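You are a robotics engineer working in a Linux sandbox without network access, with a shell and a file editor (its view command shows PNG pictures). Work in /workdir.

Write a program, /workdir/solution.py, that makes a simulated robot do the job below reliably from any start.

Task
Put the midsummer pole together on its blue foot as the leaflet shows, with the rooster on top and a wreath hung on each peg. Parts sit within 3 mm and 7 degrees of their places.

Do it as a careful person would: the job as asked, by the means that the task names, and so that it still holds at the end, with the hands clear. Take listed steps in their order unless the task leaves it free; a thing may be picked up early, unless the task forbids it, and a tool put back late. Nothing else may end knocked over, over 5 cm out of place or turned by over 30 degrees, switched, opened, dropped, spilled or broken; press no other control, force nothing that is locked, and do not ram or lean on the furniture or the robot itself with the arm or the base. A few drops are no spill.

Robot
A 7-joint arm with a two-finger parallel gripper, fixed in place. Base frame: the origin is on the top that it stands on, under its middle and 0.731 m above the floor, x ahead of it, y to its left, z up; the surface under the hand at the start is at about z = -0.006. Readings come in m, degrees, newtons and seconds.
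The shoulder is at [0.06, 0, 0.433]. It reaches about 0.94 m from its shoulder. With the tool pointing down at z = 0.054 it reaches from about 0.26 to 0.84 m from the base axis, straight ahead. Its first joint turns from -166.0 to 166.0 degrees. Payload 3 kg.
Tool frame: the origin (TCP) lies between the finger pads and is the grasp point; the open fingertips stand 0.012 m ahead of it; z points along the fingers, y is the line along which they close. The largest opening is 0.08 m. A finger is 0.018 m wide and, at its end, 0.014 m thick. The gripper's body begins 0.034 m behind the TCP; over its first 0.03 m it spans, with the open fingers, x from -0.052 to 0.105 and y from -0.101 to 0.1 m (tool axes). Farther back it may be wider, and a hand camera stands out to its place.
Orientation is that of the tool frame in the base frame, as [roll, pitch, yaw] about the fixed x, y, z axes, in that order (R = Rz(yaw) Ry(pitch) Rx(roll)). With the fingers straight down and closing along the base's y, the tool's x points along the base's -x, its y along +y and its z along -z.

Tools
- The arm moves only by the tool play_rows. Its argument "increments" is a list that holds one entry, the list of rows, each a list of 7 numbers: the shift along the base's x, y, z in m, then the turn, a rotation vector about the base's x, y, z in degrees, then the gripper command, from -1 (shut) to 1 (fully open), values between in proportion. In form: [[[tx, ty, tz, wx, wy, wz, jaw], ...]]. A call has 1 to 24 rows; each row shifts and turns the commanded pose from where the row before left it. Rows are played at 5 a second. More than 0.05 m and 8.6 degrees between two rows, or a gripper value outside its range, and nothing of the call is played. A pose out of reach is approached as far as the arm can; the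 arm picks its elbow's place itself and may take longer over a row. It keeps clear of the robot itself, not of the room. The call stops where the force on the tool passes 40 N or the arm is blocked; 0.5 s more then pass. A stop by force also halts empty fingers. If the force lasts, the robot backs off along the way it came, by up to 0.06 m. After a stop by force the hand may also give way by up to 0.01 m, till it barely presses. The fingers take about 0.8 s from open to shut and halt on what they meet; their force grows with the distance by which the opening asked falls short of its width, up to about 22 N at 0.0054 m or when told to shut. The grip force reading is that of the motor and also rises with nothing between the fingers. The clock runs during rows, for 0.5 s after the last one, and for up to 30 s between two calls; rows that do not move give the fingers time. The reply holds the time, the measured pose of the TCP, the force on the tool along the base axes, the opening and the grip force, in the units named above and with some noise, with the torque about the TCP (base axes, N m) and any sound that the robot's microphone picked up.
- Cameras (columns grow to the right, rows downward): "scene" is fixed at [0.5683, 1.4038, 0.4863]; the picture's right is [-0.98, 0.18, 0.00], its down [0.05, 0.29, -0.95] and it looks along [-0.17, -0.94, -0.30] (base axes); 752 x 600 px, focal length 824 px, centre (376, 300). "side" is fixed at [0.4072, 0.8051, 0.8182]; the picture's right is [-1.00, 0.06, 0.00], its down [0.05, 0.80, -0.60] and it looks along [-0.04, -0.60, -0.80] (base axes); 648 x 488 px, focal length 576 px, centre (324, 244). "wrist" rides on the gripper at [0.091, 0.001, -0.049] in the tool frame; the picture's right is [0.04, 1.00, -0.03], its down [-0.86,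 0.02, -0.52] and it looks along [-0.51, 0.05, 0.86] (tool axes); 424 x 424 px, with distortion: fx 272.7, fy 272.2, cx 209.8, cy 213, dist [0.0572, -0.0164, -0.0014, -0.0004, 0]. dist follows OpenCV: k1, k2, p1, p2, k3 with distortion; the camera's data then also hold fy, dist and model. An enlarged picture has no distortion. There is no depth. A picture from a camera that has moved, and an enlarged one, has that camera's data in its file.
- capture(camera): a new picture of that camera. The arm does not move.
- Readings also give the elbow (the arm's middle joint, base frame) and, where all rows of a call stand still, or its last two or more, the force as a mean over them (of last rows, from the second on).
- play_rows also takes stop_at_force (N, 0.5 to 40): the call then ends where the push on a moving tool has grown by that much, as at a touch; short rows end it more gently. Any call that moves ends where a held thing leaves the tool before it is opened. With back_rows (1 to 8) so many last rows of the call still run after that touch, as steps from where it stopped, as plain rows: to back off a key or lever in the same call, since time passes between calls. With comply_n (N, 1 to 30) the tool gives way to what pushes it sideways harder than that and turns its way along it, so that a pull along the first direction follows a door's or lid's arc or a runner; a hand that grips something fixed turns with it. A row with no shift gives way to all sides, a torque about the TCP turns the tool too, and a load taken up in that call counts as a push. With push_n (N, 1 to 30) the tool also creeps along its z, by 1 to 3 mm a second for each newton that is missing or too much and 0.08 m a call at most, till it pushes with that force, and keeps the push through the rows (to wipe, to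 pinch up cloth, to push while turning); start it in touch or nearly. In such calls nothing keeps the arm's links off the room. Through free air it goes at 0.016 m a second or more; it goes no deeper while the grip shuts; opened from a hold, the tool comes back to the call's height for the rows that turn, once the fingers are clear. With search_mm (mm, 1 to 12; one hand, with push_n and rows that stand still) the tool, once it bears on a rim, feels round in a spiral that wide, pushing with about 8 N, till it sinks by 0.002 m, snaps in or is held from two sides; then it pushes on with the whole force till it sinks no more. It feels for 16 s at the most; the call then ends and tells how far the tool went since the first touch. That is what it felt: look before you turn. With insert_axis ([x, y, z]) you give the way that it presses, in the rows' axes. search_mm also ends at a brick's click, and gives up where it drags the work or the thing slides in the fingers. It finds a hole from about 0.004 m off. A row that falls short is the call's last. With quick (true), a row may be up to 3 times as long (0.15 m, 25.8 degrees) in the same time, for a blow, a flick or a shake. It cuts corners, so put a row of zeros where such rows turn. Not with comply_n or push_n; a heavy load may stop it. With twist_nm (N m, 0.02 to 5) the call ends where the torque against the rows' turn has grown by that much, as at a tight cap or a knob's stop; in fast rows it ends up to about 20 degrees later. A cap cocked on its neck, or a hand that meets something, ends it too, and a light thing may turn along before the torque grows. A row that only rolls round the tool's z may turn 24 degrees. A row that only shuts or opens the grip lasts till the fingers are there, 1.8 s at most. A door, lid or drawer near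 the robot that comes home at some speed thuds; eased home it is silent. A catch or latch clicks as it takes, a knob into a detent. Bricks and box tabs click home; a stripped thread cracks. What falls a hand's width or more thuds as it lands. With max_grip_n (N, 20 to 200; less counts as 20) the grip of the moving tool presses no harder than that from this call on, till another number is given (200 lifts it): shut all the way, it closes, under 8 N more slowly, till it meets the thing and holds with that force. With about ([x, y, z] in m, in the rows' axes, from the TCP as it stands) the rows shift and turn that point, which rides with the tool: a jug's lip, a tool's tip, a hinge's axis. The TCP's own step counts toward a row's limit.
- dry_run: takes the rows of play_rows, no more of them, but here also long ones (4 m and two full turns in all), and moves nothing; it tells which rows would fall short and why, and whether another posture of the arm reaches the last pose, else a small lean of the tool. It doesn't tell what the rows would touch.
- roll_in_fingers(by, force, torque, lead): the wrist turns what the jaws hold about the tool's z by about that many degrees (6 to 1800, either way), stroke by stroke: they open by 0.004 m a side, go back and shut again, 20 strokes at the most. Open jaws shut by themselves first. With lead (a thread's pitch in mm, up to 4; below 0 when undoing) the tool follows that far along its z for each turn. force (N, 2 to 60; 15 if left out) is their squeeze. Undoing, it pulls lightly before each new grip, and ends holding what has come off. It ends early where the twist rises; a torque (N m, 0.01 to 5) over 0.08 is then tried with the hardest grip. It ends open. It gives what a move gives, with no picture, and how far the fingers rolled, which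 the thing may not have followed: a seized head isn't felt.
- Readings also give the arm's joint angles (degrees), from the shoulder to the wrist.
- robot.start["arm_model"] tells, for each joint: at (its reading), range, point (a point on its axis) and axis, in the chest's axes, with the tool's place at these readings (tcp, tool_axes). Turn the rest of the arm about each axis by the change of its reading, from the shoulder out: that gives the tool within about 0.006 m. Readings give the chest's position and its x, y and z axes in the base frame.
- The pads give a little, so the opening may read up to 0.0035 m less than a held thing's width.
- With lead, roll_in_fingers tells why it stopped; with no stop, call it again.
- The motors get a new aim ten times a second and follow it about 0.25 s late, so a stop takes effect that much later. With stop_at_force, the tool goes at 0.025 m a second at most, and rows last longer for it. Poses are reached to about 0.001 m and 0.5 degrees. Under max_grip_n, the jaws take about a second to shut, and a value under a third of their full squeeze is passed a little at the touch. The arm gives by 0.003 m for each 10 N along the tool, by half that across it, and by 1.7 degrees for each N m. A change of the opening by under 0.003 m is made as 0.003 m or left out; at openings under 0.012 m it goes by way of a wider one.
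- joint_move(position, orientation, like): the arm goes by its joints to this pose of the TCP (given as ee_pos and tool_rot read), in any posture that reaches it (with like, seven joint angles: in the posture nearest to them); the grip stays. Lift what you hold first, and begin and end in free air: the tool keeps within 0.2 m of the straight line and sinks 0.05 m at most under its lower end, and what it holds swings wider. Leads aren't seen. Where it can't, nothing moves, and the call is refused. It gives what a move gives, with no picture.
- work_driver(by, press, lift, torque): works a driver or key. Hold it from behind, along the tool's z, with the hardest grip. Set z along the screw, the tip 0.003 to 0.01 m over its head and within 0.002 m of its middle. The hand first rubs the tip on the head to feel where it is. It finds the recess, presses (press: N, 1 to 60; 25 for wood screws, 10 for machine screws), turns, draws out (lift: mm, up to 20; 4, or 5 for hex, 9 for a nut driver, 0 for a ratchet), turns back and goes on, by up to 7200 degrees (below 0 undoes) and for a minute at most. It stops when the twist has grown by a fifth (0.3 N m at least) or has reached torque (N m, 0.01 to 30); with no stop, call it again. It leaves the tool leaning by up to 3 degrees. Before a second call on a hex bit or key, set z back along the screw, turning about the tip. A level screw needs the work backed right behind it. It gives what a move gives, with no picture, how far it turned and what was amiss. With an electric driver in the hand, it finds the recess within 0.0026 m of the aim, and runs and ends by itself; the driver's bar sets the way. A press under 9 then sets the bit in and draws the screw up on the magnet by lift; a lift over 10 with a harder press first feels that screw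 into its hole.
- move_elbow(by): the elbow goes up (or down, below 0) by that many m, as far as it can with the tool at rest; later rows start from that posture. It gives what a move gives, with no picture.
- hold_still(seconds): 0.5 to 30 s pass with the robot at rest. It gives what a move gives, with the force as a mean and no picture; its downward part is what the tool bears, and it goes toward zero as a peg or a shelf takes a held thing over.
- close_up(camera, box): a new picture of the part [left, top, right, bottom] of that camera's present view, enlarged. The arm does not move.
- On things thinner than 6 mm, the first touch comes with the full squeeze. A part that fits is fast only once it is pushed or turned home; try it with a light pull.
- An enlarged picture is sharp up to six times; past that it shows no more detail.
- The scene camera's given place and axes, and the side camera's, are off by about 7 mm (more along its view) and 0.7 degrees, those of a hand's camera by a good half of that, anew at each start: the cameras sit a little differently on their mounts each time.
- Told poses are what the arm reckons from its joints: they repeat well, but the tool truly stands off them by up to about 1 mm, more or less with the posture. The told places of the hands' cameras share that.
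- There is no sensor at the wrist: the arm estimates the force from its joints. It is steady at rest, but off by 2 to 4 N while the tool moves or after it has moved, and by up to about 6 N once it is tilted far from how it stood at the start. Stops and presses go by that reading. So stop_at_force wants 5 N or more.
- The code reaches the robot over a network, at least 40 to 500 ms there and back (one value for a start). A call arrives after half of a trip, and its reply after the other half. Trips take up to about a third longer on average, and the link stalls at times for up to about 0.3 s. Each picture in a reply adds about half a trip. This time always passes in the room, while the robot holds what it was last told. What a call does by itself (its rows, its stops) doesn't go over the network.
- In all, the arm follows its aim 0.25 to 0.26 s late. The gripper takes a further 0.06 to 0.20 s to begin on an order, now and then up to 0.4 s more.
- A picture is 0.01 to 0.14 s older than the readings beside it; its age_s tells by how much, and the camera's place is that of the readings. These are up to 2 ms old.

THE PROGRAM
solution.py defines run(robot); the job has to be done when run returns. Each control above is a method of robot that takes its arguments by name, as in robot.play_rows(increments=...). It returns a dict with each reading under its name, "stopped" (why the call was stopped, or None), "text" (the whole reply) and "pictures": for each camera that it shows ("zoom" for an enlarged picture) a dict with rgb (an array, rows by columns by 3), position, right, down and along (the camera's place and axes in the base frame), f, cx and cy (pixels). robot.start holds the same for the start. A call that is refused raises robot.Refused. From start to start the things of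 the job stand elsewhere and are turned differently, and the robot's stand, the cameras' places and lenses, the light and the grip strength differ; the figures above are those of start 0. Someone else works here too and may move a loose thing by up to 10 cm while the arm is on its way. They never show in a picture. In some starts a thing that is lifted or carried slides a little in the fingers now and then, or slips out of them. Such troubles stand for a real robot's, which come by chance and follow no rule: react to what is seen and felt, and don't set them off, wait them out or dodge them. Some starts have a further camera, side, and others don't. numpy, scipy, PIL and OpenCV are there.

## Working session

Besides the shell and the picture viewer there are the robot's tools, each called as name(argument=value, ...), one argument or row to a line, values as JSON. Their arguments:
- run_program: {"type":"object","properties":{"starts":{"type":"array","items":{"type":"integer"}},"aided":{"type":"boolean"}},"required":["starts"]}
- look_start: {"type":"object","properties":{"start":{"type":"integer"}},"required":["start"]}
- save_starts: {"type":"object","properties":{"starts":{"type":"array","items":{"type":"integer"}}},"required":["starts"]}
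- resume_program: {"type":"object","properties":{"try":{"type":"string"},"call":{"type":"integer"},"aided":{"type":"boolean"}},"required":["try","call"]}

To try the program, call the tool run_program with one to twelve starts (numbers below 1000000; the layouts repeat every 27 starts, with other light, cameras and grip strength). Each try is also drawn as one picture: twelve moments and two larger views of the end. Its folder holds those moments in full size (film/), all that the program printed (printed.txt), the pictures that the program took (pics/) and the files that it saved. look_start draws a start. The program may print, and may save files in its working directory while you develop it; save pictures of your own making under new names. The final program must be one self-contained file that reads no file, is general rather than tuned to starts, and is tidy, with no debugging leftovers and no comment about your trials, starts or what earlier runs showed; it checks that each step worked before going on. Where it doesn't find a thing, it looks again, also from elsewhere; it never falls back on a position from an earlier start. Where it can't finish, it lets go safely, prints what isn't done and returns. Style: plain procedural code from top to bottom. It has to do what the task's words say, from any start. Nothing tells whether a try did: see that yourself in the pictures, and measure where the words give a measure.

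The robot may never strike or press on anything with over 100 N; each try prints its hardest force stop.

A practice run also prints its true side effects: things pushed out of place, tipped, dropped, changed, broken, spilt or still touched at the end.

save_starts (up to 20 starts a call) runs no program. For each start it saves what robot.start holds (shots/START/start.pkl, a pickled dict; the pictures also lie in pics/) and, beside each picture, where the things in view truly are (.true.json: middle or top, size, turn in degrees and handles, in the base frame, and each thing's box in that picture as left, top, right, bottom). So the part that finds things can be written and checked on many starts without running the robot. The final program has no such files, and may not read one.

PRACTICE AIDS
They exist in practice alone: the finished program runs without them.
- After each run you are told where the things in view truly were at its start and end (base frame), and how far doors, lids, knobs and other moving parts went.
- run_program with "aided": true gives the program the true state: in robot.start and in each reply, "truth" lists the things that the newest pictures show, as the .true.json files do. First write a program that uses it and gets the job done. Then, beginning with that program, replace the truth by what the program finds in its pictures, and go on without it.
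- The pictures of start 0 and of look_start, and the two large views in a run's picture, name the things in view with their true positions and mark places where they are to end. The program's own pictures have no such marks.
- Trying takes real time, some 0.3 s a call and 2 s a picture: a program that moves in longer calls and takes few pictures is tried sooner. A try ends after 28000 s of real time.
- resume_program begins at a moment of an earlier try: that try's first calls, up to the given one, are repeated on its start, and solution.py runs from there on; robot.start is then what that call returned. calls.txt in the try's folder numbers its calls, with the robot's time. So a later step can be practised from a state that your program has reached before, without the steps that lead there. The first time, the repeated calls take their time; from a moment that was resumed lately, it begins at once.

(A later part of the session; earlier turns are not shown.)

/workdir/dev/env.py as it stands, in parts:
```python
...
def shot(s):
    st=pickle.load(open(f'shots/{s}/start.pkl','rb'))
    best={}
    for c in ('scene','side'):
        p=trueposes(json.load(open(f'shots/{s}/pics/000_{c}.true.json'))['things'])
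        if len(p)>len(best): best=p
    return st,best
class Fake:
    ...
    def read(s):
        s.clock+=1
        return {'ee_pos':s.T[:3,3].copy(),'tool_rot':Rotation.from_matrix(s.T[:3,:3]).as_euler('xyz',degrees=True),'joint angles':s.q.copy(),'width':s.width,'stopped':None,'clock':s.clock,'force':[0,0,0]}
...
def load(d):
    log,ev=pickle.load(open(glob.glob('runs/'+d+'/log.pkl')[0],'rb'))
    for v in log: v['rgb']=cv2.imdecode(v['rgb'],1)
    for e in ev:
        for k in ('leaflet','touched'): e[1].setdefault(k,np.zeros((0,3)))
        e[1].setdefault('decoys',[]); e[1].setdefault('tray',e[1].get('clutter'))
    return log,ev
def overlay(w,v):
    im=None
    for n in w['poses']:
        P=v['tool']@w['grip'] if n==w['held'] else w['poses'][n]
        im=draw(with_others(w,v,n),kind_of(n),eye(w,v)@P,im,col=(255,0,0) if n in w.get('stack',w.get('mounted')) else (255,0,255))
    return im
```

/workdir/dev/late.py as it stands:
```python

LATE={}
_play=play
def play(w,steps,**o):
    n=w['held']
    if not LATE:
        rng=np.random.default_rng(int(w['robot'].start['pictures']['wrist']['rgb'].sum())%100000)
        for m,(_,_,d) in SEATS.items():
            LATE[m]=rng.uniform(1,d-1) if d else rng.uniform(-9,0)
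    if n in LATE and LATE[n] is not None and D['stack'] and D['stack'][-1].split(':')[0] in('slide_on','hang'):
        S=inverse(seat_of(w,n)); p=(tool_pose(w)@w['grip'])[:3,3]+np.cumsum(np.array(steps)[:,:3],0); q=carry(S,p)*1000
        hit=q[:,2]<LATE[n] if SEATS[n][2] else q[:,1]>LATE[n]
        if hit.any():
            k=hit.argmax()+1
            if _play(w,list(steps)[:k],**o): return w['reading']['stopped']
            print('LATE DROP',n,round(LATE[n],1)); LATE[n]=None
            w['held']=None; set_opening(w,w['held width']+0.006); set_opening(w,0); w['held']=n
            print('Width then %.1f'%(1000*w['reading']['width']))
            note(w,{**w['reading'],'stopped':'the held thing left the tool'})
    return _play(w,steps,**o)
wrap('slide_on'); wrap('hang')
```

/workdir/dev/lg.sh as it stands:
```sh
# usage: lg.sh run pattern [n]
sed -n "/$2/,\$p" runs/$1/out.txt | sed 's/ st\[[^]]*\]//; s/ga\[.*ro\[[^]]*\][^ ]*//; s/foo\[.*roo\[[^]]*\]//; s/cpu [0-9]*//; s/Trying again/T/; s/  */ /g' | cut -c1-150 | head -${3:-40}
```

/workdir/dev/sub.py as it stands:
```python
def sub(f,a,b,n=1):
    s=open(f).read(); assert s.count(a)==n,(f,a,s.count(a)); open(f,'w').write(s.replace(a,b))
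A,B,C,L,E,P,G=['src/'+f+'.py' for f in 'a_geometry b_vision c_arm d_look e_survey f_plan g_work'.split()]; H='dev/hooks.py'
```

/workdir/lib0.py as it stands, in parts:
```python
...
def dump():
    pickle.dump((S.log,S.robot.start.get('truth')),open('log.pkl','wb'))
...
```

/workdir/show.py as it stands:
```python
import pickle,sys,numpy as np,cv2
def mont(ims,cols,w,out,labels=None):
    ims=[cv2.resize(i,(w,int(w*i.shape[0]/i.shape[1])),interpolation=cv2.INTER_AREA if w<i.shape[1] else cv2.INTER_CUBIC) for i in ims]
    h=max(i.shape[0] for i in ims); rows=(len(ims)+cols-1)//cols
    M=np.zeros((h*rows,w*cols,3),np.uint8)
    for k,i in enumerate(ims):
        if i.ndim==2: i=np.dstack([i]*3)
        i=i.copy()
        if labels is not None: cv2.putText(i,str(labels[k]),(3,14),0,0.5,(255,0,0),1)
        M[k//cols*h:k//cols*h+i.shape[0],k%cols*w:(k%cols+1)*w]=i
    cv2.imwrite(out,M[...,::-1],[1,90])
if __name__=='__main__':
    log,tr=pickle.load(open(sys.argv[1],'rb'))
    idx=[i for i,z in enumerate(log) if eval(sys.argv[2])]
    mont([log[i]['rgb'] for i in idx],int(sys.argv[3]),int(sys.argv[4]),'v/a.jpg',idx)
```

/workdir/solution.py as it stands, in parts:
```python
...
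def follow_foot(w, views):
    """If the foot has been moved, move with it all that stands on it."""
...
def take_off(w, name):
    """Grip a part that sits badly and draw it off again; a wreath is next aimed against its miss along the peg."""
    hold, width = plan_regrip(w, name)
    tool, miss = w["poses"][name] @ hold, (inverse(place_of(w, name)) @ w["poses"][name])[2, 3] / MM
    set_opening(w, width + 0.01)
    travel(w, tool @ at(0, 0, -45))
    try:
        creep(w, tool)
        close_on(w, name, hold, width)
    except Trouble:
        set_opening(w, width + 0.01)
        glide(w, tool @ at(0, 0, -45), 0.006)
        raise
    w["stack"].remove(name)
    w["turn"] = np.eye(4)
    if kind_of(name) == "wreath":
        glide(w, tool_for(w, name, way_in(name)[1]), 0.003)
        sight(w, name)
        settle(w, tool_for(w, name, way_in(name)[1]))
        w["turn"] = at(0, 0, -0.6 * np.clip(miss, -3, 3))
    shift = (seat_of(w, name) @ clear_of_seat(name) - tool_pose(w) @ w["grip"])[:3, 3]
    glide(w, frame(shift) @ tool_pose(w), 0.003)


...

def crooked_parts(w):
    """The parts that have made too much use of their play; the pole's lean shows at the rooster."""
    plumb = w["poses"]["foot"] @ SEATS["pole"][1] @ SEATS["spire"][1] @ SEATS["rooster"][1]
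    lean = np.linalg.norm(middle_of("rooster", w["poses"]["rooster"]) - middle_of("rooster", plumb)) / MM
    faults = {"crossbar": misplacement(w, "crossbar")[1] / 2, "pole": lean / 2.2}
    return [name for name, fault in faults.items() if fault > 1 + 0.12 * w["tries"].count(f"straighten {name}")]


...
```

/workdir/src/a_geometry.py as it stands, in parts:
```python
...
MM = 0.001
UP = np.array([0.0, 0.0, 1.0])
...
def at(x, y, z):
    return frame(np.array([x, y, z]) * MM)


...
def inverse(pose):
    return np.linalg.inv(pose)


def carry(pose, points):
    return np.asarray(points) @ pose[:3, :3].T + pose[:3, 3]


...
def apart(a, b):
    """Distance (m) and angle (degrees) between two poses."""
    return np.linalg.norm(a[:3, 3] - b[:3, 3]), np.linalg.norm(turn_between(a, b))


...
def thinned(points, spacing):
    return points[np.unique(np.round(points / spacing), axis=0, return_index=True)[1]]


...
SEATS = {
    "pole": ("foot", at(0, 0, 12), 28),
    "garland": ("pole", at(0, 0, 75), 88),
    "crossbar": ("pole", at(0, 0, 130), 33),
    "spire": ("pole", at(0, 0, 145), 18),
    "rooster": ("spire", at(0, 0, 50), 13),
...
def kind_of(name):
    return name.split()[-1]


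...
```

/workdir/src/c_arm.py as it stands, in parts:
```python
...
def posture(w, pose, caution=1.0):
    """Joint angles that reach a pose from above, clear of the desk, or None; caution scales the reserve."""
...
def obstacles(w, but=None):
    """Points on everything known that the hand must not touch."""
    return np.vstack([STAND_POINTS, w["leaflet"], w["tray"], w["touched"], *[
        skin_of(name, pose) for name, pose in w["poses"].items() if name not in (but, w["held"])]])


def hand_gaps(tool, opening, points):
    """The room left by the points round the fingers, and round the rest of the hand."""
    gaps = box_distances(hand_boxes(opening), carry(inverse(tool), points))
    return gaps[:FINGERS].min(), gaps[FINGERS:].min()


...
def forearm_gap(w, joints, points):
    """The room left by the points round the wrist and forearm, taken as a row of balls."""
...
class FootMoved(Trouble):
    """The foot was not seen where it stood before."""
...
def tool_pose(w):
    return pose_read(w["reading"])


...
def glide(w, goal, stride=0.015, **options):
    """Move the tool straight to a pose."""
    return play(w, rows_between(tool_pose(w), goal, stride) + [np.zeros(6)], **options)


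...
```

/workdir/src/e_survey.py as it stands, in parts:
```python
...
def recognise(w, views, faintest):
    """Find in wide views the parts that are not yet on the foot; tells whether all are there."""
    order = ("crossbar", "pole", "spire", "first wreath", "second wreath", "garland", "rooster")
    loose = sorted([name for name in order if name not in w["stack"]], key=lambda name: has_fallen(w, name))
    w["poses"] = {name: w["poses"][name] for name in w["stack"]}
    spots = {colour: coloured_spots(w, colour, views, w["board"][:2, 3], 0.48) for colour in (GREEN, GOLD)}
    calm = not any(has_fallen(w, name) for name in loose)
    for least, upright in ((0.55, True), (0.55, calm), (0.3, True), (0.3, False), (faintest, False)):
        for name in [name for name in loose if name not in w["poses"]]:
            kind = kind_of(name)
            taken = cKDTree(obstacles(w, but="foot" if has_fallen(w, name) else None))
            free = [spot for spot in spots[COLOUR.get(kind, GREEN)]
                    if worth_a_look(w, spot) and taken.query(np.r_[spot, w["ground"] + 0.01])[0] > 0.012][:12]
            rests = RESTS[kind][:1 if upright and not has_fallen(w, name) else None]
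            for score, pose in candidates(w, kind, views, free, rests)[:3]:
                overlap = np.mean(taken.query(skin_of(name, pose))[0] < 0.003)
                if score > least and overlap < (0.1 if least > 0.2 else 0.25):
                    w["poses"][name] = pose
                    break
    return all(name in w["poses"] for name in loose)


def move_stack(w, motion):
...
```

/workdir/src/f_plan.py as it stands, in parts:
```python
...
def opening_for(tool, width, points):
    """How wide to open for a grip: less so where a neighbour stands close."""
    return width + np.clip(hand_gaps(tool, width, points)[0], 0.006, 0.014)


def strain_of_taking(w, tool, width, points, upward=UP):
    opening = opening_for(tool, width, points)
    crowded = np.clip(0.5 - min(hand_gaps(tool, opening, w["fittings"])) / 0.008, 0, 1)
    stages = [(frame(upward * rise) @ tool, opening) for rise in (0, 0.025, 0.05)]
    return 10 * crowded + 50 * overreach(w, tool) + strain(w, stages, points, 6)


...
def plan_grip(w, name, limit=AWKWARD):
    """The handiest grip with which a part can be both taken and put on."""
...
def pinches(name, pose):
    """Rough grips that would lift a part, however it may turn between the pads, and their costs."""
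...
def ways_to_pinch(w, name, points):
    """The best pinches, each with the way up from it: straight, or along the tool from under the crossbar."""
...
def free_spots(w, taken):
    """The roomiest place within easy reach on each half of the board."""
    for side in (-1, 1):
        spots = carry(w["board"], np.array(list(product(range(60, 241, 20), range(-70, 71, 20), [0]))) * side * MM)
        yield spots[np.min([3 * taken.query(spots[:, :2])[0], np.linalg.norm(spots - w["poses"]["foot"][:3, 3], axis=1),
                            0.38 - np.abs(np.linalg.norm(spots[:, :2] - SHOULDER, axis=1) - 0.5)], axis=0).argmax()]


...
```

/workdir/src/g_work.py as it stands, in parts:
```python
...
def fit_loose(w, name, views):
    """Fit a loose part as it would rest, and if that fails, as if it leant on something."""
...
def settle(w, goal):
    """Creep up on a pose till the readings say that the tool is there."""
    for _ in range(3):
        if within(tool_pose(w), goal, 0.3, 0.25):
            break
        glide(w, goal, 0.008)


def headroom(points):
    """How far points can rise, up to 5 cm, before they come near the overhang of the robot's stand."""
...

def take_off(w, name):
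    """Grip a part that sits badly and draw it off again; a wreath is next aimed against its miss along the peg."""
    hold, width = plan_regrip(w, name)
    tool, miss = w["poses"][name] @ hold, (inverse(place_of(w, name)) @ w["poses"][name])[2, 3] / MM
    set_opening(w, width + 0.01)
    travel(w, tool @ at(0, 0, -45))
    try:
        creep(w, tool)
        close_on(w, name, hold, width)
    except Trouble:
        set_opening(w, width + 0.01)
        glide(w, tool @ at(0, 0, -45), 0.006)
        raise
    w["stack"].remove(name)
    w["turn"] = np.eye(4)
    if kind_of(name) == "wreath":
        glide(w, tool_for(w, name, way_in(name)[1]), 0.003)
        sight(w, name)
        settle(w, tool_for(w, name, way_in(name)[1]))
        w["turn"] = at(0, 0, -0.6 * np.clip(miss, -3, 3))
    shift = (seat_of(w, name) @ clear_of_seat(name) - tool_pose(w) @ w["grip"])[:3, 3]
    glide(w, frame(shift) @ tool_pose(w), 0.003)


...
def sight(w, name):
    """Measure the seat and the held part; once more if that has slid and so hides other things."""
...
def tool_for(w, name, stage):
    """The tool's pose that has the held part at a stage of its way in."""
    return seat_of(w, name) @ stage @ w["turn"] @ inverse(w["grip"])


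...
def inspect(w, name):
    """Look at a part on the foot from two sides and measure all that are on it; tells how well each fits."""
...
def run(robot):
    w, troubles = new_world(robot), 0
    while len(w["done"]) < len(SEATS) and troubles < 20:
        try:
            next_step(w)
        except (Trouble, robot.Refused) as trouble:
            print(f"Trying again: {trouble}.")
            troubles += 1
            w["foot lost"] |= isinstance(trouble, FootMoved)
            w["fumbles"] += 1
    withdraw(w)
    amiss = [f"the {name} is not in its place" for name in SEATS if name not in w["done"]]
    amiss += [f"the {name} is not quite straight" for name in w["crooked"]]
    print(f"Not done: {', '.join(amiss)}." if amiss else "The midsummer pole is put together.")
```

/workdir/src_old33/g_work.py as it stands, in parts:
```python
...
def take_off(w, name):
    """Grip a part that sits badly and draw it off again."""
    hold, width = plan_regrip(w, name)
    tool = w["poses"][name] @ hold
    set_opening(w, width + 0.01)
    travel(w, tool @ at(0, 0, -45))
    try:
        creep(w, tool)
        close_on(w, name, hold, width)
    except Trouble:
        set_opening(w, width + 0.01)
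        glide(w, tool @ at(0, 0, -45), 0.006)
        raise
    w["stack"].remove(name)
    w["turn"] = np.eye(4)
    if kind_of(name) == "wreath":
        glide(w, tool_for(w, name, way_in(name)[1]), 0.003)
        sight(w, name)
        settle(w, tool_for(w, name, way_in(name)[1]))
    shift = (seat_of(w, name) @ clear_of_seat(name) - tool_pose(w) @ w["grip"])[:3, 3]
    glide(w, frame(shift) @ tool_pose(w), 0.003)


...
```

```bash
cd /workdir && cat > dev/t13.py <<'EOF'
exec(open('dev/env.py').read())
log,ev=load('034_start2728')
es=[e for e in ev if e[0]=='fit_loose' and e[2][0]=='second wreath']
e=es[0]; w=e[1]; w['robot']=Fake(shot(1)[0]); vs=[log[k] for k in e[2][1]]; n='second wreath'
w['poses'][n],sh=fit_loose(w,n,vs); print(sh,carry(inverse(w['poses']['foot']),w['poses'][n][:3,3])*1000)
cv2.imwrite('v/a.jpg',np.hstack([overlay(w,v) for v in vs])[...,::-1])
points=thinned(obstacles(w,but=n),4*MM)
from collections import Counter
c=Counter()
for cost,tool,width in pinches(n,w['poses'][n]):
    op=opening_for(tool,width,points); f,b=hand_gaps(tool,op,points)
    if f<0.0008: c['fingers']+=1; continue
    if b<0.003: c['body']+=1; continue
    q=posture(w,tool)
    if q is None: c['posture']+=1; continue
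    if forearm_gap(w,q,points)<0.004: c['forearm']+=1; continue
    s=[strain_of_taking(w,tool,width,points,u) for u in (UP,tool[:3,2]/tool[2,2])]
    c['ok' if min(s)<np.inf else 'wayup']+=1
print(c)
opts=ways_to_pinch(w,n,points)
for cost,(tool,width,up) in opts[:12]: print('%.0f'%cost,tool[:3,2],tool[:3,1],'%.0f'%(width*1000),up)
taken = cKDTree(np.vstack([points, w["fittings"]])[:, :2]); print(list(free_spots(w,taken)))
pickle.dump({k:v for k,v in w.items() if k!='robot'},open('dev/hard/under.pkl','wb'))
EOF
python3 - < dev/t13.py; ls dev/hard; cat dev/t27.py
```

```text
[0.77 0.74] [-71.15 -27.84  13.72]
Counter({'fingers': 1331, 'body': 1087, 'posture': 2, 'ok': 1})
93 [ 0.26 -0.68 -0.68] [-0.97 -0.18 -0.18] 35 [-0.38  1.    1.  ]
inf [-0.37 -0.   -0.93] [ 0. -1.  0.] 44 [0. 0. 1.]
inf [-0.37 -0.   -0.93] [ 0. -1.  0.] 44 [0.4 0.  1. ]
inf [-0.21 -0.   -0.98] [ 0. -1.  0.] 43 [0. 0. 1.]
inf [-0.21 -0.   -0.98] [ 0. -1.  0.] 43 [0.21 0.   1.  ]
inf [-0.2   0.26 -0.94] [-0.05 -0.97 -0.25] 39 [0. 0. 1.]
inf [-0.2   0.26 -0.94] [-0.05 -0.97 -0.25] 39 [ 0.21 -0.27  1.  ]
inf [ 0. -0. -1.] [ 0. -1.  0.] 43 [0. 0. 1.]
inf [ 0. -0. -1.] [ 0. -1.  0.] 43 [-0.  0.  1.]
inf [ 0.    0.26 -0.97] [ 0.   -0.97 -0.26] 39 [0. 0. 1.]
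inf [ 0.    0.26 -0.97] [ 0.   -0.97 -0.26] 39 [-0.   -0.27  1.  ]
inf [ 0.26 -0.   -0.97] [ 0. -1.  0.] 45 [0. 0. 1.]
[array([ 0.61, -0.37,  0.  ]), array([ 0.26, -0.2 ,  0.  ])]
0_garland_1.pkl
11_garland_2.pkl
11_rooster_2.pkl
12_spire_0.pkl
12_spire_2.pkl
14_garland_1.pkl
15_spire_1.pkl
2_rooster_1.pkl
5_spire_0.pkl
5_spire_2.pkl
6_rooster_1.pkl
6_rooster_2.pkl
6_spire_2.pkl
7_spire_1.pkl
7_spire_2.pkl
under.pkl
exec(open('dev/env.py').read())
rng=np.random.default_rng(0)
def show(w,n):
    o=ways_to_pinch(w,n,thinned(obstacles(w,but=n),4*MM))[0]
    return '%.0f%s'%(o[0],'s' if abs(o[1][2][:2]).sum()>0 else '')
log,ev=load('030_start2707')
for k in (1,3):
    fn,w,a,tr=[e for e in ev if e[0]=='fit_loose' and e[2][0]=='rooster'][k]
    w['robot']=Fake(shot(7)[0]); w['poses']['rooster'],sh=fit_loose(w,'rooster',[log[k] for k in a[1]]); t=time.time(); print(show(w,'rooster'),time.time()-t)
for d in ('028_start2707','028_start2708','029_start14','029_start4'):
    log,ev=load(d)
    for n in ('rooster','spire','second wreath'):
        w=[e for e in ev if e[0]=='fit_loose' and e[2][0]==n][0][1]; w['robot']=Fake(shot(7)[0]); out=[]
        tk=cKDTree(np.vstack([obstacles(w,but=n)]))
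        while len(out)<6:
            k=kind_of(n); tilt=RESTS[k][rng.integers(1,min(3,len(RESTS[k])))][0]; p=rng.uniform(-1,1,2)*(110,80)
            P=about('z',rng.uniform(0,360))@tilt; P=frame(carry(w['poses']['foot'],np.r_[p,0]*MM)-middle_of(n,P))@P; P=laid_flat(w,n,P)
            if tk.query(skin_of(n,P))[0].min()<0.003 or np.abs(p).max()<45: continue
            w['poses'][n]=P; out.append('(%d,%d)%s'%(*p,show(w,n)))
        print(d[-4:],n[:3],*out)
```

View /workdir/v/a.jpg

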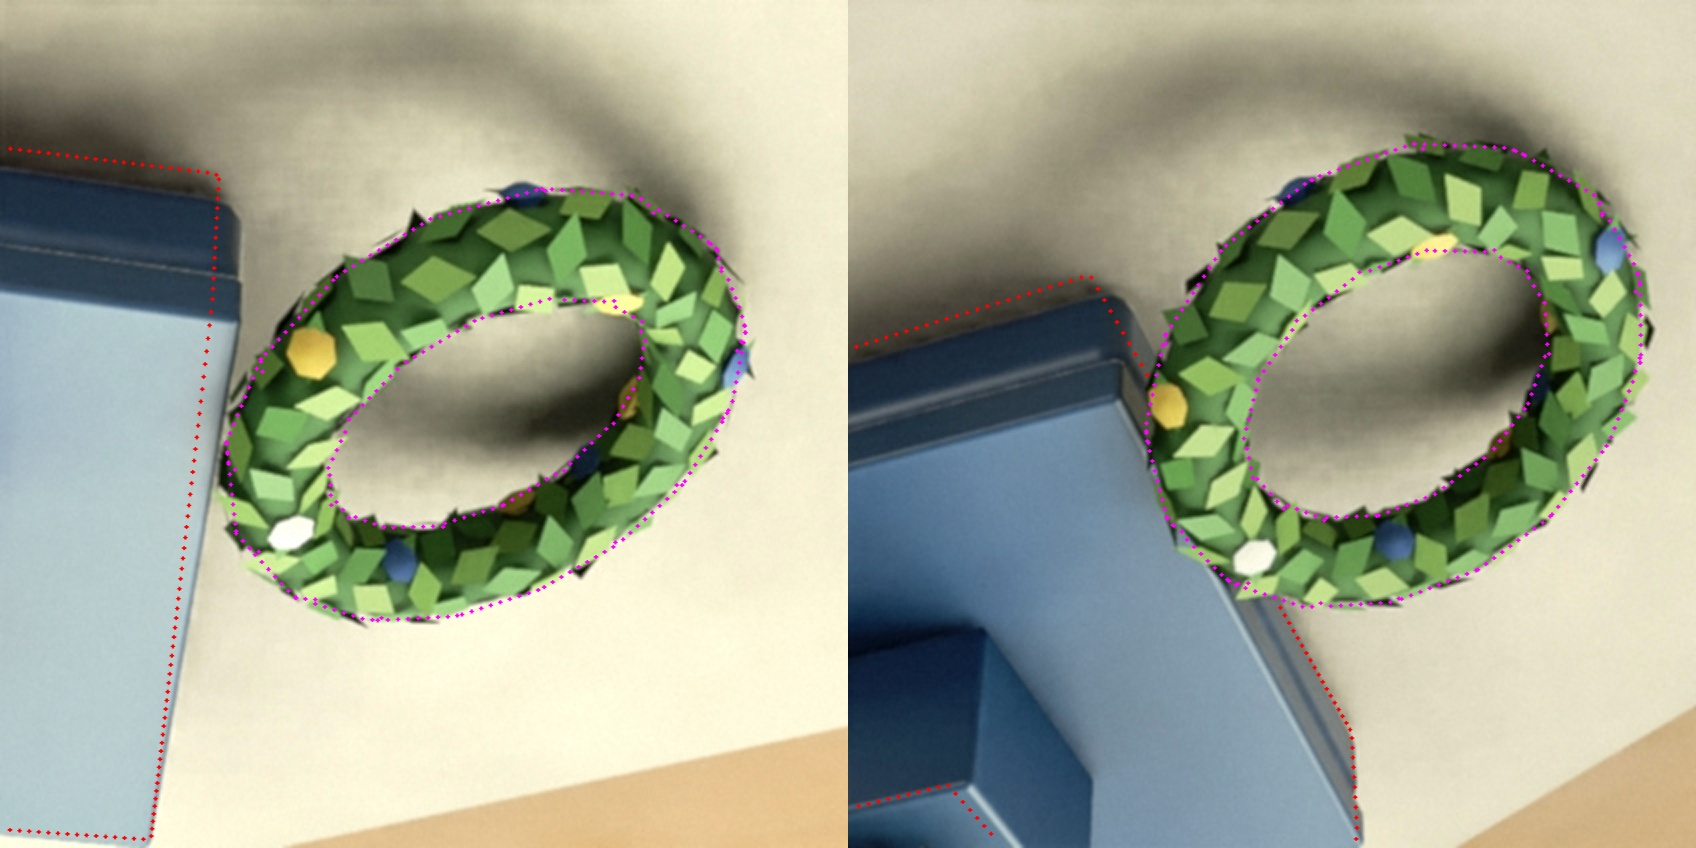

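```bash
cd /workdir && cat > dev/t31.py <<'EOF'
exec(open('dev/env.py').read())
st=shot(1)[0]
u=pickle.load(open('dev/hard/under.pkl','rb')); n='second wreath'
rel=inverse(u['poses']['foot'])@u['poses'][n]
def show(w,n):
    p=plan_grip(w,n)
    if p['cost']<np.inf: return 'g%.0f'%p['cost']
    o=ways_to_pinch(w,n,thinned(obstacles(w,but=n),4*MM))
    k=sum(c<np.inf for c,_ in o); o=o[0]
    return '%.0f%s/%d/w%.0f'%(o[0],'s' if abs(o[1][2][:2]).sum()>0 else '',k,o[1][1]*1000)
if K==0:
    u['robot']=Fake(st); del u['poses']['first wreath']; print('under',show(u,n))
M=np.diag([-1,1,1,1.])
for d in sorted(glob.glob('runs/03[23]_*'))[K::2][:6]:
    log,ev=load(d[5:]); es=[e for e in ev if e[0]=='fit_loose' and e[2][0]==n]
    if not es: continue
    w=es[0][1]; w['robot']=Fake(st); out=[]
    for P in (M@rel@M, at(73,-30,5), at(66,-62,5), at(30,-74,5),at(33,-37,23)):
        w['poses'][n]=w['poses']['foot']@P; out.append(show(w,n))
    print(d[-4:],*out)
EOF
for k in 0 1; do (echo K=$k; cat dev/t31.py) | python3 - > dev/o$((k+1)).txt 2>&1 & done; wait; cat dev/o1.txt dev/o2.txt
```

```text
under 34s/2/w37
2709 30/21/w14 34s/15/w14 g18 g15 inf/0/w46
2711 29/2/w15 inf/0/w49 g49 g16 inf/0/w49
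2713 30s/5/w39 inf/0/w41 g9 g19 inf/0/w41
2716 g33 30s/20/w14 g22 g16 inf/0/w47
2718 g49 37s/21/w14 g26 g24 inf/0/w41
2720 g38 33s/24/w43 g18 g23 inf/0/w48
2710 g44 inf/0/w40 g20 g28 inf/0/w40
2712 25/2/w14 inf/0/w42 g22 26/30/w53 inf/0/w42
2715 25/4/w14 inf/0/w43 g21 g18 inf/0/w43
2717 29/5/w42 inf/0/w40 g21 28/37/w43 inf/0/w40
2719 g47 29s/23/w40 g22 g23 inf/0/w37
2721 17/5/w14 inf/0/w41 g16 g21 inf/0/w41
```

```bash
cd /workdir && python3 - <<'EOF'
exec(open('dev/sub.py').read())
sub(E,'''                    break
    return all(name in w["poses"] for name in loose)
''','''                    break
    twins = [name for name in loose if kind_of(name) == "wreath" and name in w["poses"]]
    nearest = sorted([w["poses"][name] for name in twins], key=lambda pose: apart(pose, w["poses"]["foot"])[0])
    w["poses"].update(zip(twins, nearest))  # so that no wreath is hung over one that is still to be taken
    return all(name in w["poses"] for name in loose)
''')
sub(G,'''        take_off(w, name)
        raise Trouble''','''        take_off(w, name)
        inspect(w, SEATS[name][0])  # without its weight, the rest may lean another way
        raise Trouble''')
sub(G,'''    for _ in range(3):
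        settle(w, tool_for(w, name, entry))
        sight(w, name)
        if apart(tool_pose(w), tool_for(w, name, entry))[0] < 1.5 * MM:
            break
    settle(w, tool_for(w, name, entry))
''','''    for allowed in (1.5, 1.5, 2, 2.5):
        settle(w, tool_for(w, name, entry))
        sight(w, name)
        if apart(tool_pose(w), tool_for(w, name, entry))[0] < allowed * MM:
            return settle(w, tool_for(w, name, entry))
    glide(w, tool_for(w, name, clear), 0.004)
    raise FootMoved(f"the {name} could not be lined up")
''')
EOF
grep -n "def find_foot_again" -A 10 src/g_work.py; sed -n '/locate second wreath/,$p' runs/034_start2724/out.txt | sed 's/ga\[[^]]*\][^ ]* //; s/sp\[[^]]*\][^ ]* //; s/cpu [0-9]*//; s/Trying again/T/; s/  */ /g' | cut -c1-190 | head -52
```

```text
564:def find_foot_again(w):
565-    """Follow the foot, with what stands on it, to where it has been moved."""
566-    glide(w, above(w, tool_pose(w), SAFE_HEIGHT), 0.02)
567-    views = []
568-    for _ in range(3):
569-        go_and_face(w, "foot", w["poses"]["foot"][None, :3, 3], 0.42, views)
570-        views.append(take_view(w, "wrist"))
571-    follow_foot(w, views)
572-    inspect(w, "foot")
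573-
574-
[721] locate second wreath [ 439.08 -395.96 33.37] [0.73 0.68] up 0.00 low 0.1 
[721] plan 10.3 h282 t-15 h46 t-15 [-1.97 7.36 -8.25] 
[754] picked, width 53.3 [ 439.59 -396.73 83.06]
[763] e75 grip [ 0.5 -0.4 -1.3] [ 0.7 1.2 -0.1] 1 [0.79 0.65] st[-1. 0.2 0.3 0.2 0. 0.6 -0.8 0.2 0.3 1.6][0.76 0.73] at [ -0.3 -39.2 5.8]
[769] e77 grip [-0.3 -0.1 0.5] [-0.1 -0.4 -0.1] 1 [0.8 0.67] st[-1.3 0.1 0.2 0.2 -0.1 0.5 -0.7 0.2 0.1 -0.2][0.73 0.72] at [ 0.4 -22.7 5.7]
LATE DROP second wreath -6.1
Width then 13.9
 stop 783.1 the held thing left the tool [-1.5, 0.5, 0.6] [ 0.1 -5.4 6.3]
T: the second wreath slipped out of the fingers.
[806] e78 inspect second wreath err [ 396.35 -209.4 141.16] cr[0.65 0.62]0.5/1 ro[0.52 0.6 ]0.9/7 fi[0.7 0.75]0.8/1 se[0.72 0.75]4.2/2
[806] regrip h313 t60 [ 18.41 -14.89 0. ] 
[836] e80 grip [-0.3 -0.2 -1.3] [-0.1 1. 0.1] 1 [0.69 0.7 ] st[ 2.4 0.4 0.5 -0.2 0.4 -0.3 -1.5 0.9 0.6 0.4][0.78 0.68] at [-1.3 -1.5 4.1]
T: the second wreath did not sit well.
[846] e82 grip [ 0.2 -0.2 -0.3] [ 0.8 -0.7 0.1] 31 [0.64 0.71] st[ 2. 0.9 -0.1 0. 0.6 -0.1 -1.9 0.7 0. -0.6][0.77 0.68] at [ 0.2 -37.3 6.8]
[854] e84 grip [-0.3 0. 0.2] [ 0.1 0.7 -0.2] 1 [0.74 0.67] st[ 1.9 0.5 -0.1 0.1 0.4 -0.1 -1.8 0.6 -0.1 0. ][0.77 0.7 ] at [ 0.1 -21. 6. ]
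[885] e85 inspect second wreath err [ 388.82 -211.43 139.08] cr[0.62 0.67]0.4/1 ro[0.62 0.66]2.7/7 fi[0.73 0.77]0.9/1 se[0.68 0.73]3.3/0
[885] regrip h316 t61 [ 18.41 -14.89 -0. ] 
[914] e87 grip [ 1.4 -0.5 -2.7] [ 0. 2.2 -0.1] 1 [0.65 0.7 ] st[ 2.9 -0.4 0.5 0.3 0.3 -0.3 -1.7 0.6 0.1 0.8][0.69 0.68] at [-0.4 -0.6 6.2]
[914] e89 grip [-0.1 -0.1 -0.1] [-0.1 0.2 -0.1] 1 [0.65 0.7 ] st[ 2.9 -0.3 0.5 0.3 0.3 -0.4 -1.7 0.5 0. 0. ][0.69 0.67] at [-0.2 -0.6 6. ]
T: the second wreath did not sit well.
[924] e91 grip [ 0.4 0.4 -0.3] [-0.2 -0.3 0.9] 1 [0.67 0.69] st[ 2.4 0.1 0.2 0.4 0.4 -0.1 -2.3 0.4 0.2 -0.3][0.7 0.68] at [ -0.2 -40. 6.5]
[931] e93 grip [ 0.3 -0.1 0.2] [ 0.6 -1.4 -0.7] 31 [0.67 0.73] st[ 2.5 0.1 0.2 0.4 0.4 -0.2 -2.1 0.5 0.1 0. ][0.71 0.72] at [ 0.1 -24.3 6.2]
[963] e94 inspect second wreath err [ 392.57 -209.74 141.89] cr[0.61 0.71]0.5/1 ro[0.63 0.65]2.4/7 fi[0.7 0.76]1.3/1 se[0.71 0.74]2.5/1
[975] e95 inspect rooster err [ 391. -277.78 238.32] cr[0.7 0.72]0.3/1 ro[0.56 0.7 ]1.1/9 fi[0.75 0.56]1.1/1 se[0.67 0.64]1.8/0
[975] regrip h334 t0 [-0. -0. 28.] 
T: the rooster did not sit well.
[995] e97 grip [ 0.2 -0.3 -1. ] [ 0. -0.1 0.2] 31 [0.53 0.64] st[-0.7 -0.4 -0.3 0.2 0.4 0.3 0.1 0.1 -1.3 -3.2][0.74 0.68] at [ 0. 37.3 34.2]
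[1005] e99 grip [-0.8 -0.1 1.6] [-0.1 1.8 0.5] 31 [0.59 0.6 ] st[-0.4 -0.1 0.2 0.2 0.4 0.3 0. 0.3 0.5 0.7][0.73 0.7 ] at [ 0. -0.7 16.1]
[1012] e101 grip [ 0.6 0. -1.2] [ 0.1 -1.4 -0.1] 31 [0.63 0.6 ] st[-0.8 0.1 0.2 0.2 0.4 0.4 0. 0.2 0.1 -0.2][0.76 0.69] at [-0.3 1.2 19.5]
[1020] e103 grip [-1. -0.1 1.7] [-0.1 1.4 0.1] 31 [0.62 0.63] st[-0.7 -0.2 0.3 0.2 0.4 0.3 0. 0.2 -0.3 0.2][0.73 0.72] at [ 1.8 0.1 15.5]
 stop 1034.2 stopped in row 9: [2.0, -2.5, 0.3] [-0.4 -0.7 -0.3]
[1050] e104 inspect rooster err [ 391.6 -279.24 239.15] cr[0.63 0.7 ]0.8/1 fi[0.72 0.69]2.0/1 se[0.78 0.63]1.5/1 ro[0.69 0.54]0.9/1
The midsummer pole is put together.
```

```bash
cd /workdir && python3 - <<'EOF'
exec(open('dev/sub.py').read())
sub(G,'''        inspect(w, SEATS[name][0])  # without its weight, the rest may lean another way
''','''        inspect_all(w)  # without its weight, the rest may lean another way
''')
sub(G,'''    follow_foot(w, views)
    inspect(w, "foot")
''','''    follow_foot(w, views)
    inspect_all(w)
''')
sub(G,'''def crooked_parts(w):''','''def inspect_all(w):
    """Measure anew how the foot stands and how the pole leans."""
    inspect(w, "spire" if "spire" in w["stack"] else "foot")


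def crooked_parts(w):''')
sub(G,'''    """Grip a part that sits badly and draw it off again; a wreath is next aimed against its miss along the peg."""
''','''    """Grip a part that sits badly and draw it off again."""
''')
sub(G,'''        w["turn"] = at(0, 0, -0.6 * np.clip(miss, -3, 3))
''','''        if w["tries"].count(name) % 2 == 0:  # after two misses along the peg, aim against them
            w["turn"] = at(0, 0, -0.6 * np.clip(miss, -3, 3))
''')
EOF
cat src/*.py dev/hooks.py dev/late.py > solution.py; awk 'length>120{print FILENAME": "FNR}' src/*.py
```

```text
(no output)
```

run_program(
  starts=[2728,2721,2723,2730],
)

```text
start 2728: the program ran to its end; ended at 1241 s after 919 calls; force stops 0; side effects: none; picture: runs/035_start2728/film.png
truly, at the start (base frame, m): pole foot middle [0.422, -0.24, 0.02], turned -78.0 degrees; leafy pole middle [0.363, -0.134, 0.081], turned -118.0 degrees; spoked garland middle [0.293, 0.014, 0.007], turned -62.0 degrees; leafy crossbar middle [0.226, -0.171, 0.007], turned 137.0 degrees; pole spire middle [0.538, -0.378, 0.031], turned 150.0 degrees; gilt rooster middle [0.645, -0.376, 0.021], turned -76.0 degrees; flower wreath middle [0.455, -0.411, 0.026], turned 126.0 degrees; flower wreath middle [0.517, -0.481, 0.026], turned 124.0 degrees; midsummer pole board middle [0.406, -0.253, 0.007], turned -48.0 degrees
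truly, at the end (base frame, m): pole foot middle [0.422, -0.24, 0.02], turned -78.0 degrees; leafy pole middle [0.422, -0.24, 0.093], turned -78.0 degrees; spoked garland middle [0.421, -0.24, 0.094], turned 11.0 degrees; leafy crossbar middle [0.411, -0.242, 0.149], turned -79.0 degrees; pole spire middle [0.422, -0.24, 0.188], turned 12.0 degrees; gilt rooster middle [0.422, -0.239, 0.228], turned -81.0 degrees; flower wreath middle [0.393, -0.18, 0.134], turned 99.0 degrees; flower wreath middle [0.417, -0.306, 0.134], turned -78.0 degrees; midsummer pole board middle [0.406, -0.253, 0.007], turned -48.0 degrees
truly, parts that move: disc player play key slides from 0 (shut) to 2 (open) mm: -0 at the start, -0 to -0 on the way, -0 at the end; disc player lid turns from 0 (shut) to 75 (open) degrees: -0 at the start, -0 to -0 on the way, -0 at the end; radio tuning dial turns from 0 (shut) to 280 (open) degrees: 35 at the start, 35 to 35 on the way, 35 at the end
LATE DROP pole 25.2
Width then 7.2
Trying again: the pole slipped out of the fingers.
LATE DROP garland 17.9
Width then 11.2
Trying again: the garland slipped out of the fingers.
LATE DROP crossbar 30.3
Width then 0.0
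Trying again: the crossbar slipped out of the fingers.
LATE DROP spire 2.7
Width then 12.0
Trying again: the spire slipped out of the fingers.
LATE DROP rooster 10.3
Width then 11.0
Trying again: the rooster slipped out of the fingers.
LATE DROP first wreath -4.4
Width then 9.0
Trying again: the first wreath slipped out of the fingers.
Trying again: the first wreath did not sit well.
LATE DROP second wreath -3.3
Width then 9.0
Trying again: the second wreath slipped out of the fingers.
Trying again: the second wreath did not sit well.
Trying again: the rooster did not sit well.
     SOUND 1018.1 thud
Trying again: the first wreath slipped out of the fingers.
Trying again: the second wreath did not sit well.
The midsummer pole is put together.

start 2721: the program ran to its end; ended at 920 s after 672 calls; force stops 0; side effects: none; picture: runs/035_start2721/film.png
truly, at the start (base frame, m): pole foot middle [0.441, -0.295, 0.024], turned 130.0 degrees; leafy pole middle [0.349, -0.105, 0.086], turned -142.0 degrees; spoked garland middle [0.352, 0.004, 0.009], turned -163.0 degrees; leafy crossbar middle [0.25, -0.144, 0.012], turned 139.0 degrees; pole spire middle [0.697, -0.403, 0.03], turned 78.0 degrees; gilt rooster middle [0.498, -0.38, 0.025], turned 148.0 degrees; flower wreath middle [0.46, -0.414, 0.031], turned 128.0 degrees; flower wreath middle [0.506, -0.513, 0.031], turned 115.0 degrees; midsummer pole board middle [0.407, -0.267, 0.011], turned -52.0 degrees; midsummer pole leaflet middle [0.717, -0.102, 0.131], turned -49.0 degrees
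truly, at the end (base frame, m): pole foot middle [0.442, -0.295, 0.024], turned 130.0 degrees; leafy pole middle [0.441, -0.294, 0.098], turned 40.0 degrees; spoked garland middle [0.442, -0.294, 0.098], turned -75.0 degrees; leafy crossbar middle [0.45, -0.288, 0.154], turned 129.0 degrees; pole spire middle [0.442, -0.295, 0.193], turned -140.0 degrees; gilt rooster middle [0.442, -0.295, 0.232], turned 133.0 degrees; flower wreath middle [0.498, -0.332, 0.138], turned -54.0 degrees; flower wreath middle [0.415, -0.234, 0.139], turned -51.0 degrees; midsummer pole board middle [0.407, -0.267, 0.011], turned -52.0 degrees
truly, parts that move: disc player lid turns from 0 (shut) to 75 (open) degrees: -0 at the start, -0 to -0 on the way, -0 at the end; radio tuning dial turns from 0 (shut) to 280 (open) degrees: 35 at the start, 35 to 35 on the way, 35 at the end
LATE DROP pole 17.6
Width then 7.6
Trying again: the pole slipped out of the fingers.
LATE DROP garland 44.7
Width then 11.0
Trying again: the garland slipped out of the fingers.
LATE DROP crossbar 2.2
Width then 17.5
Trying again: the crossbar slipped out of the fingers.
LATE DROP spire 10.1
Width then 11.0
Trying again: the spire slipped out of the fingers.
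Trying again: the rooster could not be lined up.
LATE DROP rooster 5.2
Width then 11.0
Trying again: the rooster slipped out of the fingers.
LATE DROP first wreath -7.6
Width then 8.7
Trying again: the first wreath slipped out of the fingers.
LATE DROP second wreath -2.4
Width then 0.0
Trying again: the second wreath slipped out of the fingers.
Trying again: the second wreath did not sit well.
Trying again: the first wreath did not sit well.
The midsummer pole is put together.

start 2723: the program ran to its end; ended at 1238 s after 913 calls; force stops 0; side effects: none; picture: runs/035_start2723/film.png
truly, at the start (base frame, m): pole foot middle [0.378, -0.231, 0.023], turned -99.0 degrees; leafy pole middle [0.326, -0.099, 0.084], turned -48.0 degrees; spoked garland middle [0.294, 0.01, 0.01], turned 125.0 degrees; leafy crossbar middle [0.205, -0.131, 0.01], turned 152.0 degrees; pole spire middle [0.323, -0.151, 0.034], turned -93.0 degrees; gilt rooster middle [0.506, -0.355, 0.024], turned -171.0 degrees; flower wreath middle [0.461, -0.378, 0.029], turned 131.0 degrees; flower wreath middle [0.488, -0.472, 0.029], turned 148.0 degrees
truly, at the end (base frame, m): pole foot middle [0.378, -0.231, 0.023], turned -99.0 degrees; leafy pole middle [0.378, -0.232, 0.096], turned -11.0 degrees; spoked garland middle [0.377, -0.232, 0.096], turned 169.0 degrees; leafy crossbar middle [0.376, -0.242, 0.152], turned -10.0 degrees; pole spire middle [0.378, -0.232, 0.191], turned -11.0 degrees; gilt rooster middle [0.377, -0.231, 0.23], turned -9.0 degrees; flower wreath middle [0.312, -0.238, 0.137], turned 167.0 degrees; flower wreath middle [0.438, -0.261, 0.137], turned -9.0 degrees; midsummer pole board middle [0.38, -0.24, 0.01], turned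 -48.0 degrees
truly, parts that move: disc player play key slides from 0 (shut) to 2 (open) mm: -0 at the start, -0 to -0 on the way, -0 at the end; disc player lid turns from 0 (shut) to 75 (open) degrees: -0 at the start, -0 to -0 on the way, -0 at the end
LATE DROP pole 7.1
Width then 8.4
Trying again: the pole slipped out of the fingers.
Trying again: the garland slipped out of the fingers.
LATE DROP garland 47.9
Width then 11.1
Trying again: the garland slipped out of the fingers.
LATE DROP crossbar 14.1
Width then 0.0
Trying again: the crossbar slipped out of the fingers.
LATE DROP spire 17.0
Width then 10.4
Trying again: the spire slipped out of the fingers.
LATE DROP rooster 8.9
Width then 12.0
Trying again: the rooster slipped out of the fingers.
LATE DROP first wreath -8.0
Width then 8.5
Trying again: the first wreath slipped out of the fingers.
Trying again: the first wreath did not sit well.
LATE DROP second wreath -7.3
Width then 8.5
Trying again: the second wreath slipped out of the fingers.
Trying again: the second wreath did not sit well.
Trying again: the first wreath did not sit well.
Trying again: the second wreath did not sit well.
Trying again: the foot is not where it was.
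Trying again: the foot is not where it was.
     SOUND 1081.0 thud
Trying again: the second wreath slipped out of the fingers.
Trying again: the pole was not straight.
The midsummer pole is put together.

start 2730: the program ran to its end; ended at 1151 s after 774 calls; force stops 0; side effects: none; picture: runs/035_start2730/film.png
truly, at the start (base frame, m): pole foot middle [0.399, 0.083, 0.016], turned -167.0 degrees; leafy pole middle [0.297, 0.179, 0.078], turned -101.0 degrees; spoked garland middle [0.209, 0.225, 0.003], turned -30.0 degrees; leafy crossbar middle [0.26, 0.063, 0.004], turned -178.0 degrees; pole spire middle [0.738, 0.159, 0.028], turned 84.0 degrees; gilt rooster middle [0.671, 0.089, 0.017], turned -45.0 degrees; flower wreath middle [0.601, 0.048, 0.023], turned 177.0 degrees; flower wreath middle [0.693, 0.043, 0.023], turned -4.0 degrees; midsummer pole board middle [0.455, 0.105, 0.003], turned -3.0 degrees
truly, at the end (base frame, m): pole foot middle [0.399, 0.083, 0.016], turned -167.0 degrees; leafy pole middle [0.4, 0.083, 0.09], turned -77.0 degrees; spoked garland middle [0.399, 0.083, 0.09], turned -83.0 degrees; leafy crossbar middle [0.388, 0.08, 0.146], turned -78.0 degrees; pole spire middle [0.399, 0.083, 0.185], turned 103.0 degrees; gilt rooster middle [0.4, 0.083, 0.224], turned -78.0 degrees; flower wreath middle [0.369, 0.141, 0.131], turned -77.0 degrees; flower wreath middle [0.396, 0.016, 0.13], turned 102.0 degrees; midsummer pole board middle [0.455, 0.105, 0.003], turned -3.0 degrees
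truly, parts that move: disc player lid turns from 0 (shut) to 75 (open) degrees: -0 at the start, -0 to -0 on the way, -0 at the end; radio tuning dial turns from 0 (shut) to 280 (open) degrees: 35 at the start, 35 to 35 on the way, 35 at the end
LATE DROP pole 8.2
Width then 8.4
Trying again: the pole slipped out of the fingers.
LATE DROP garland 14.5
Width then 19.8
Trying again: the garland slipped out of the fingers.
LATE DROP crossbar 18.9
Width then 0.0
Trying again: the crossbar slipped out of the fingers.
LATE DROP spire 15.9
Width then 11.0
Trying again: the spire slipped out of the fingers.
LATE DROP rooster 9.7
Width then 11.6
Trying again: the rooster slipped out of the fingers.
LATE DROP first wreath -1.1
Width then 8.9
Trying again: the first wreath slipped out of the fingers.
Trying again: the first wreath did not sit well.
LATE DROP second wreath -2.8
Width then 8.9
Trying again: the second wreath slipped out of the fingers.
Trying again: the second wreath did not sit well.
Trying again: the rooster did not sit well.
Trying again: the first wreath did not sit well.
Trying again: the pole was not straight.
The midsummer pole is put together.
```

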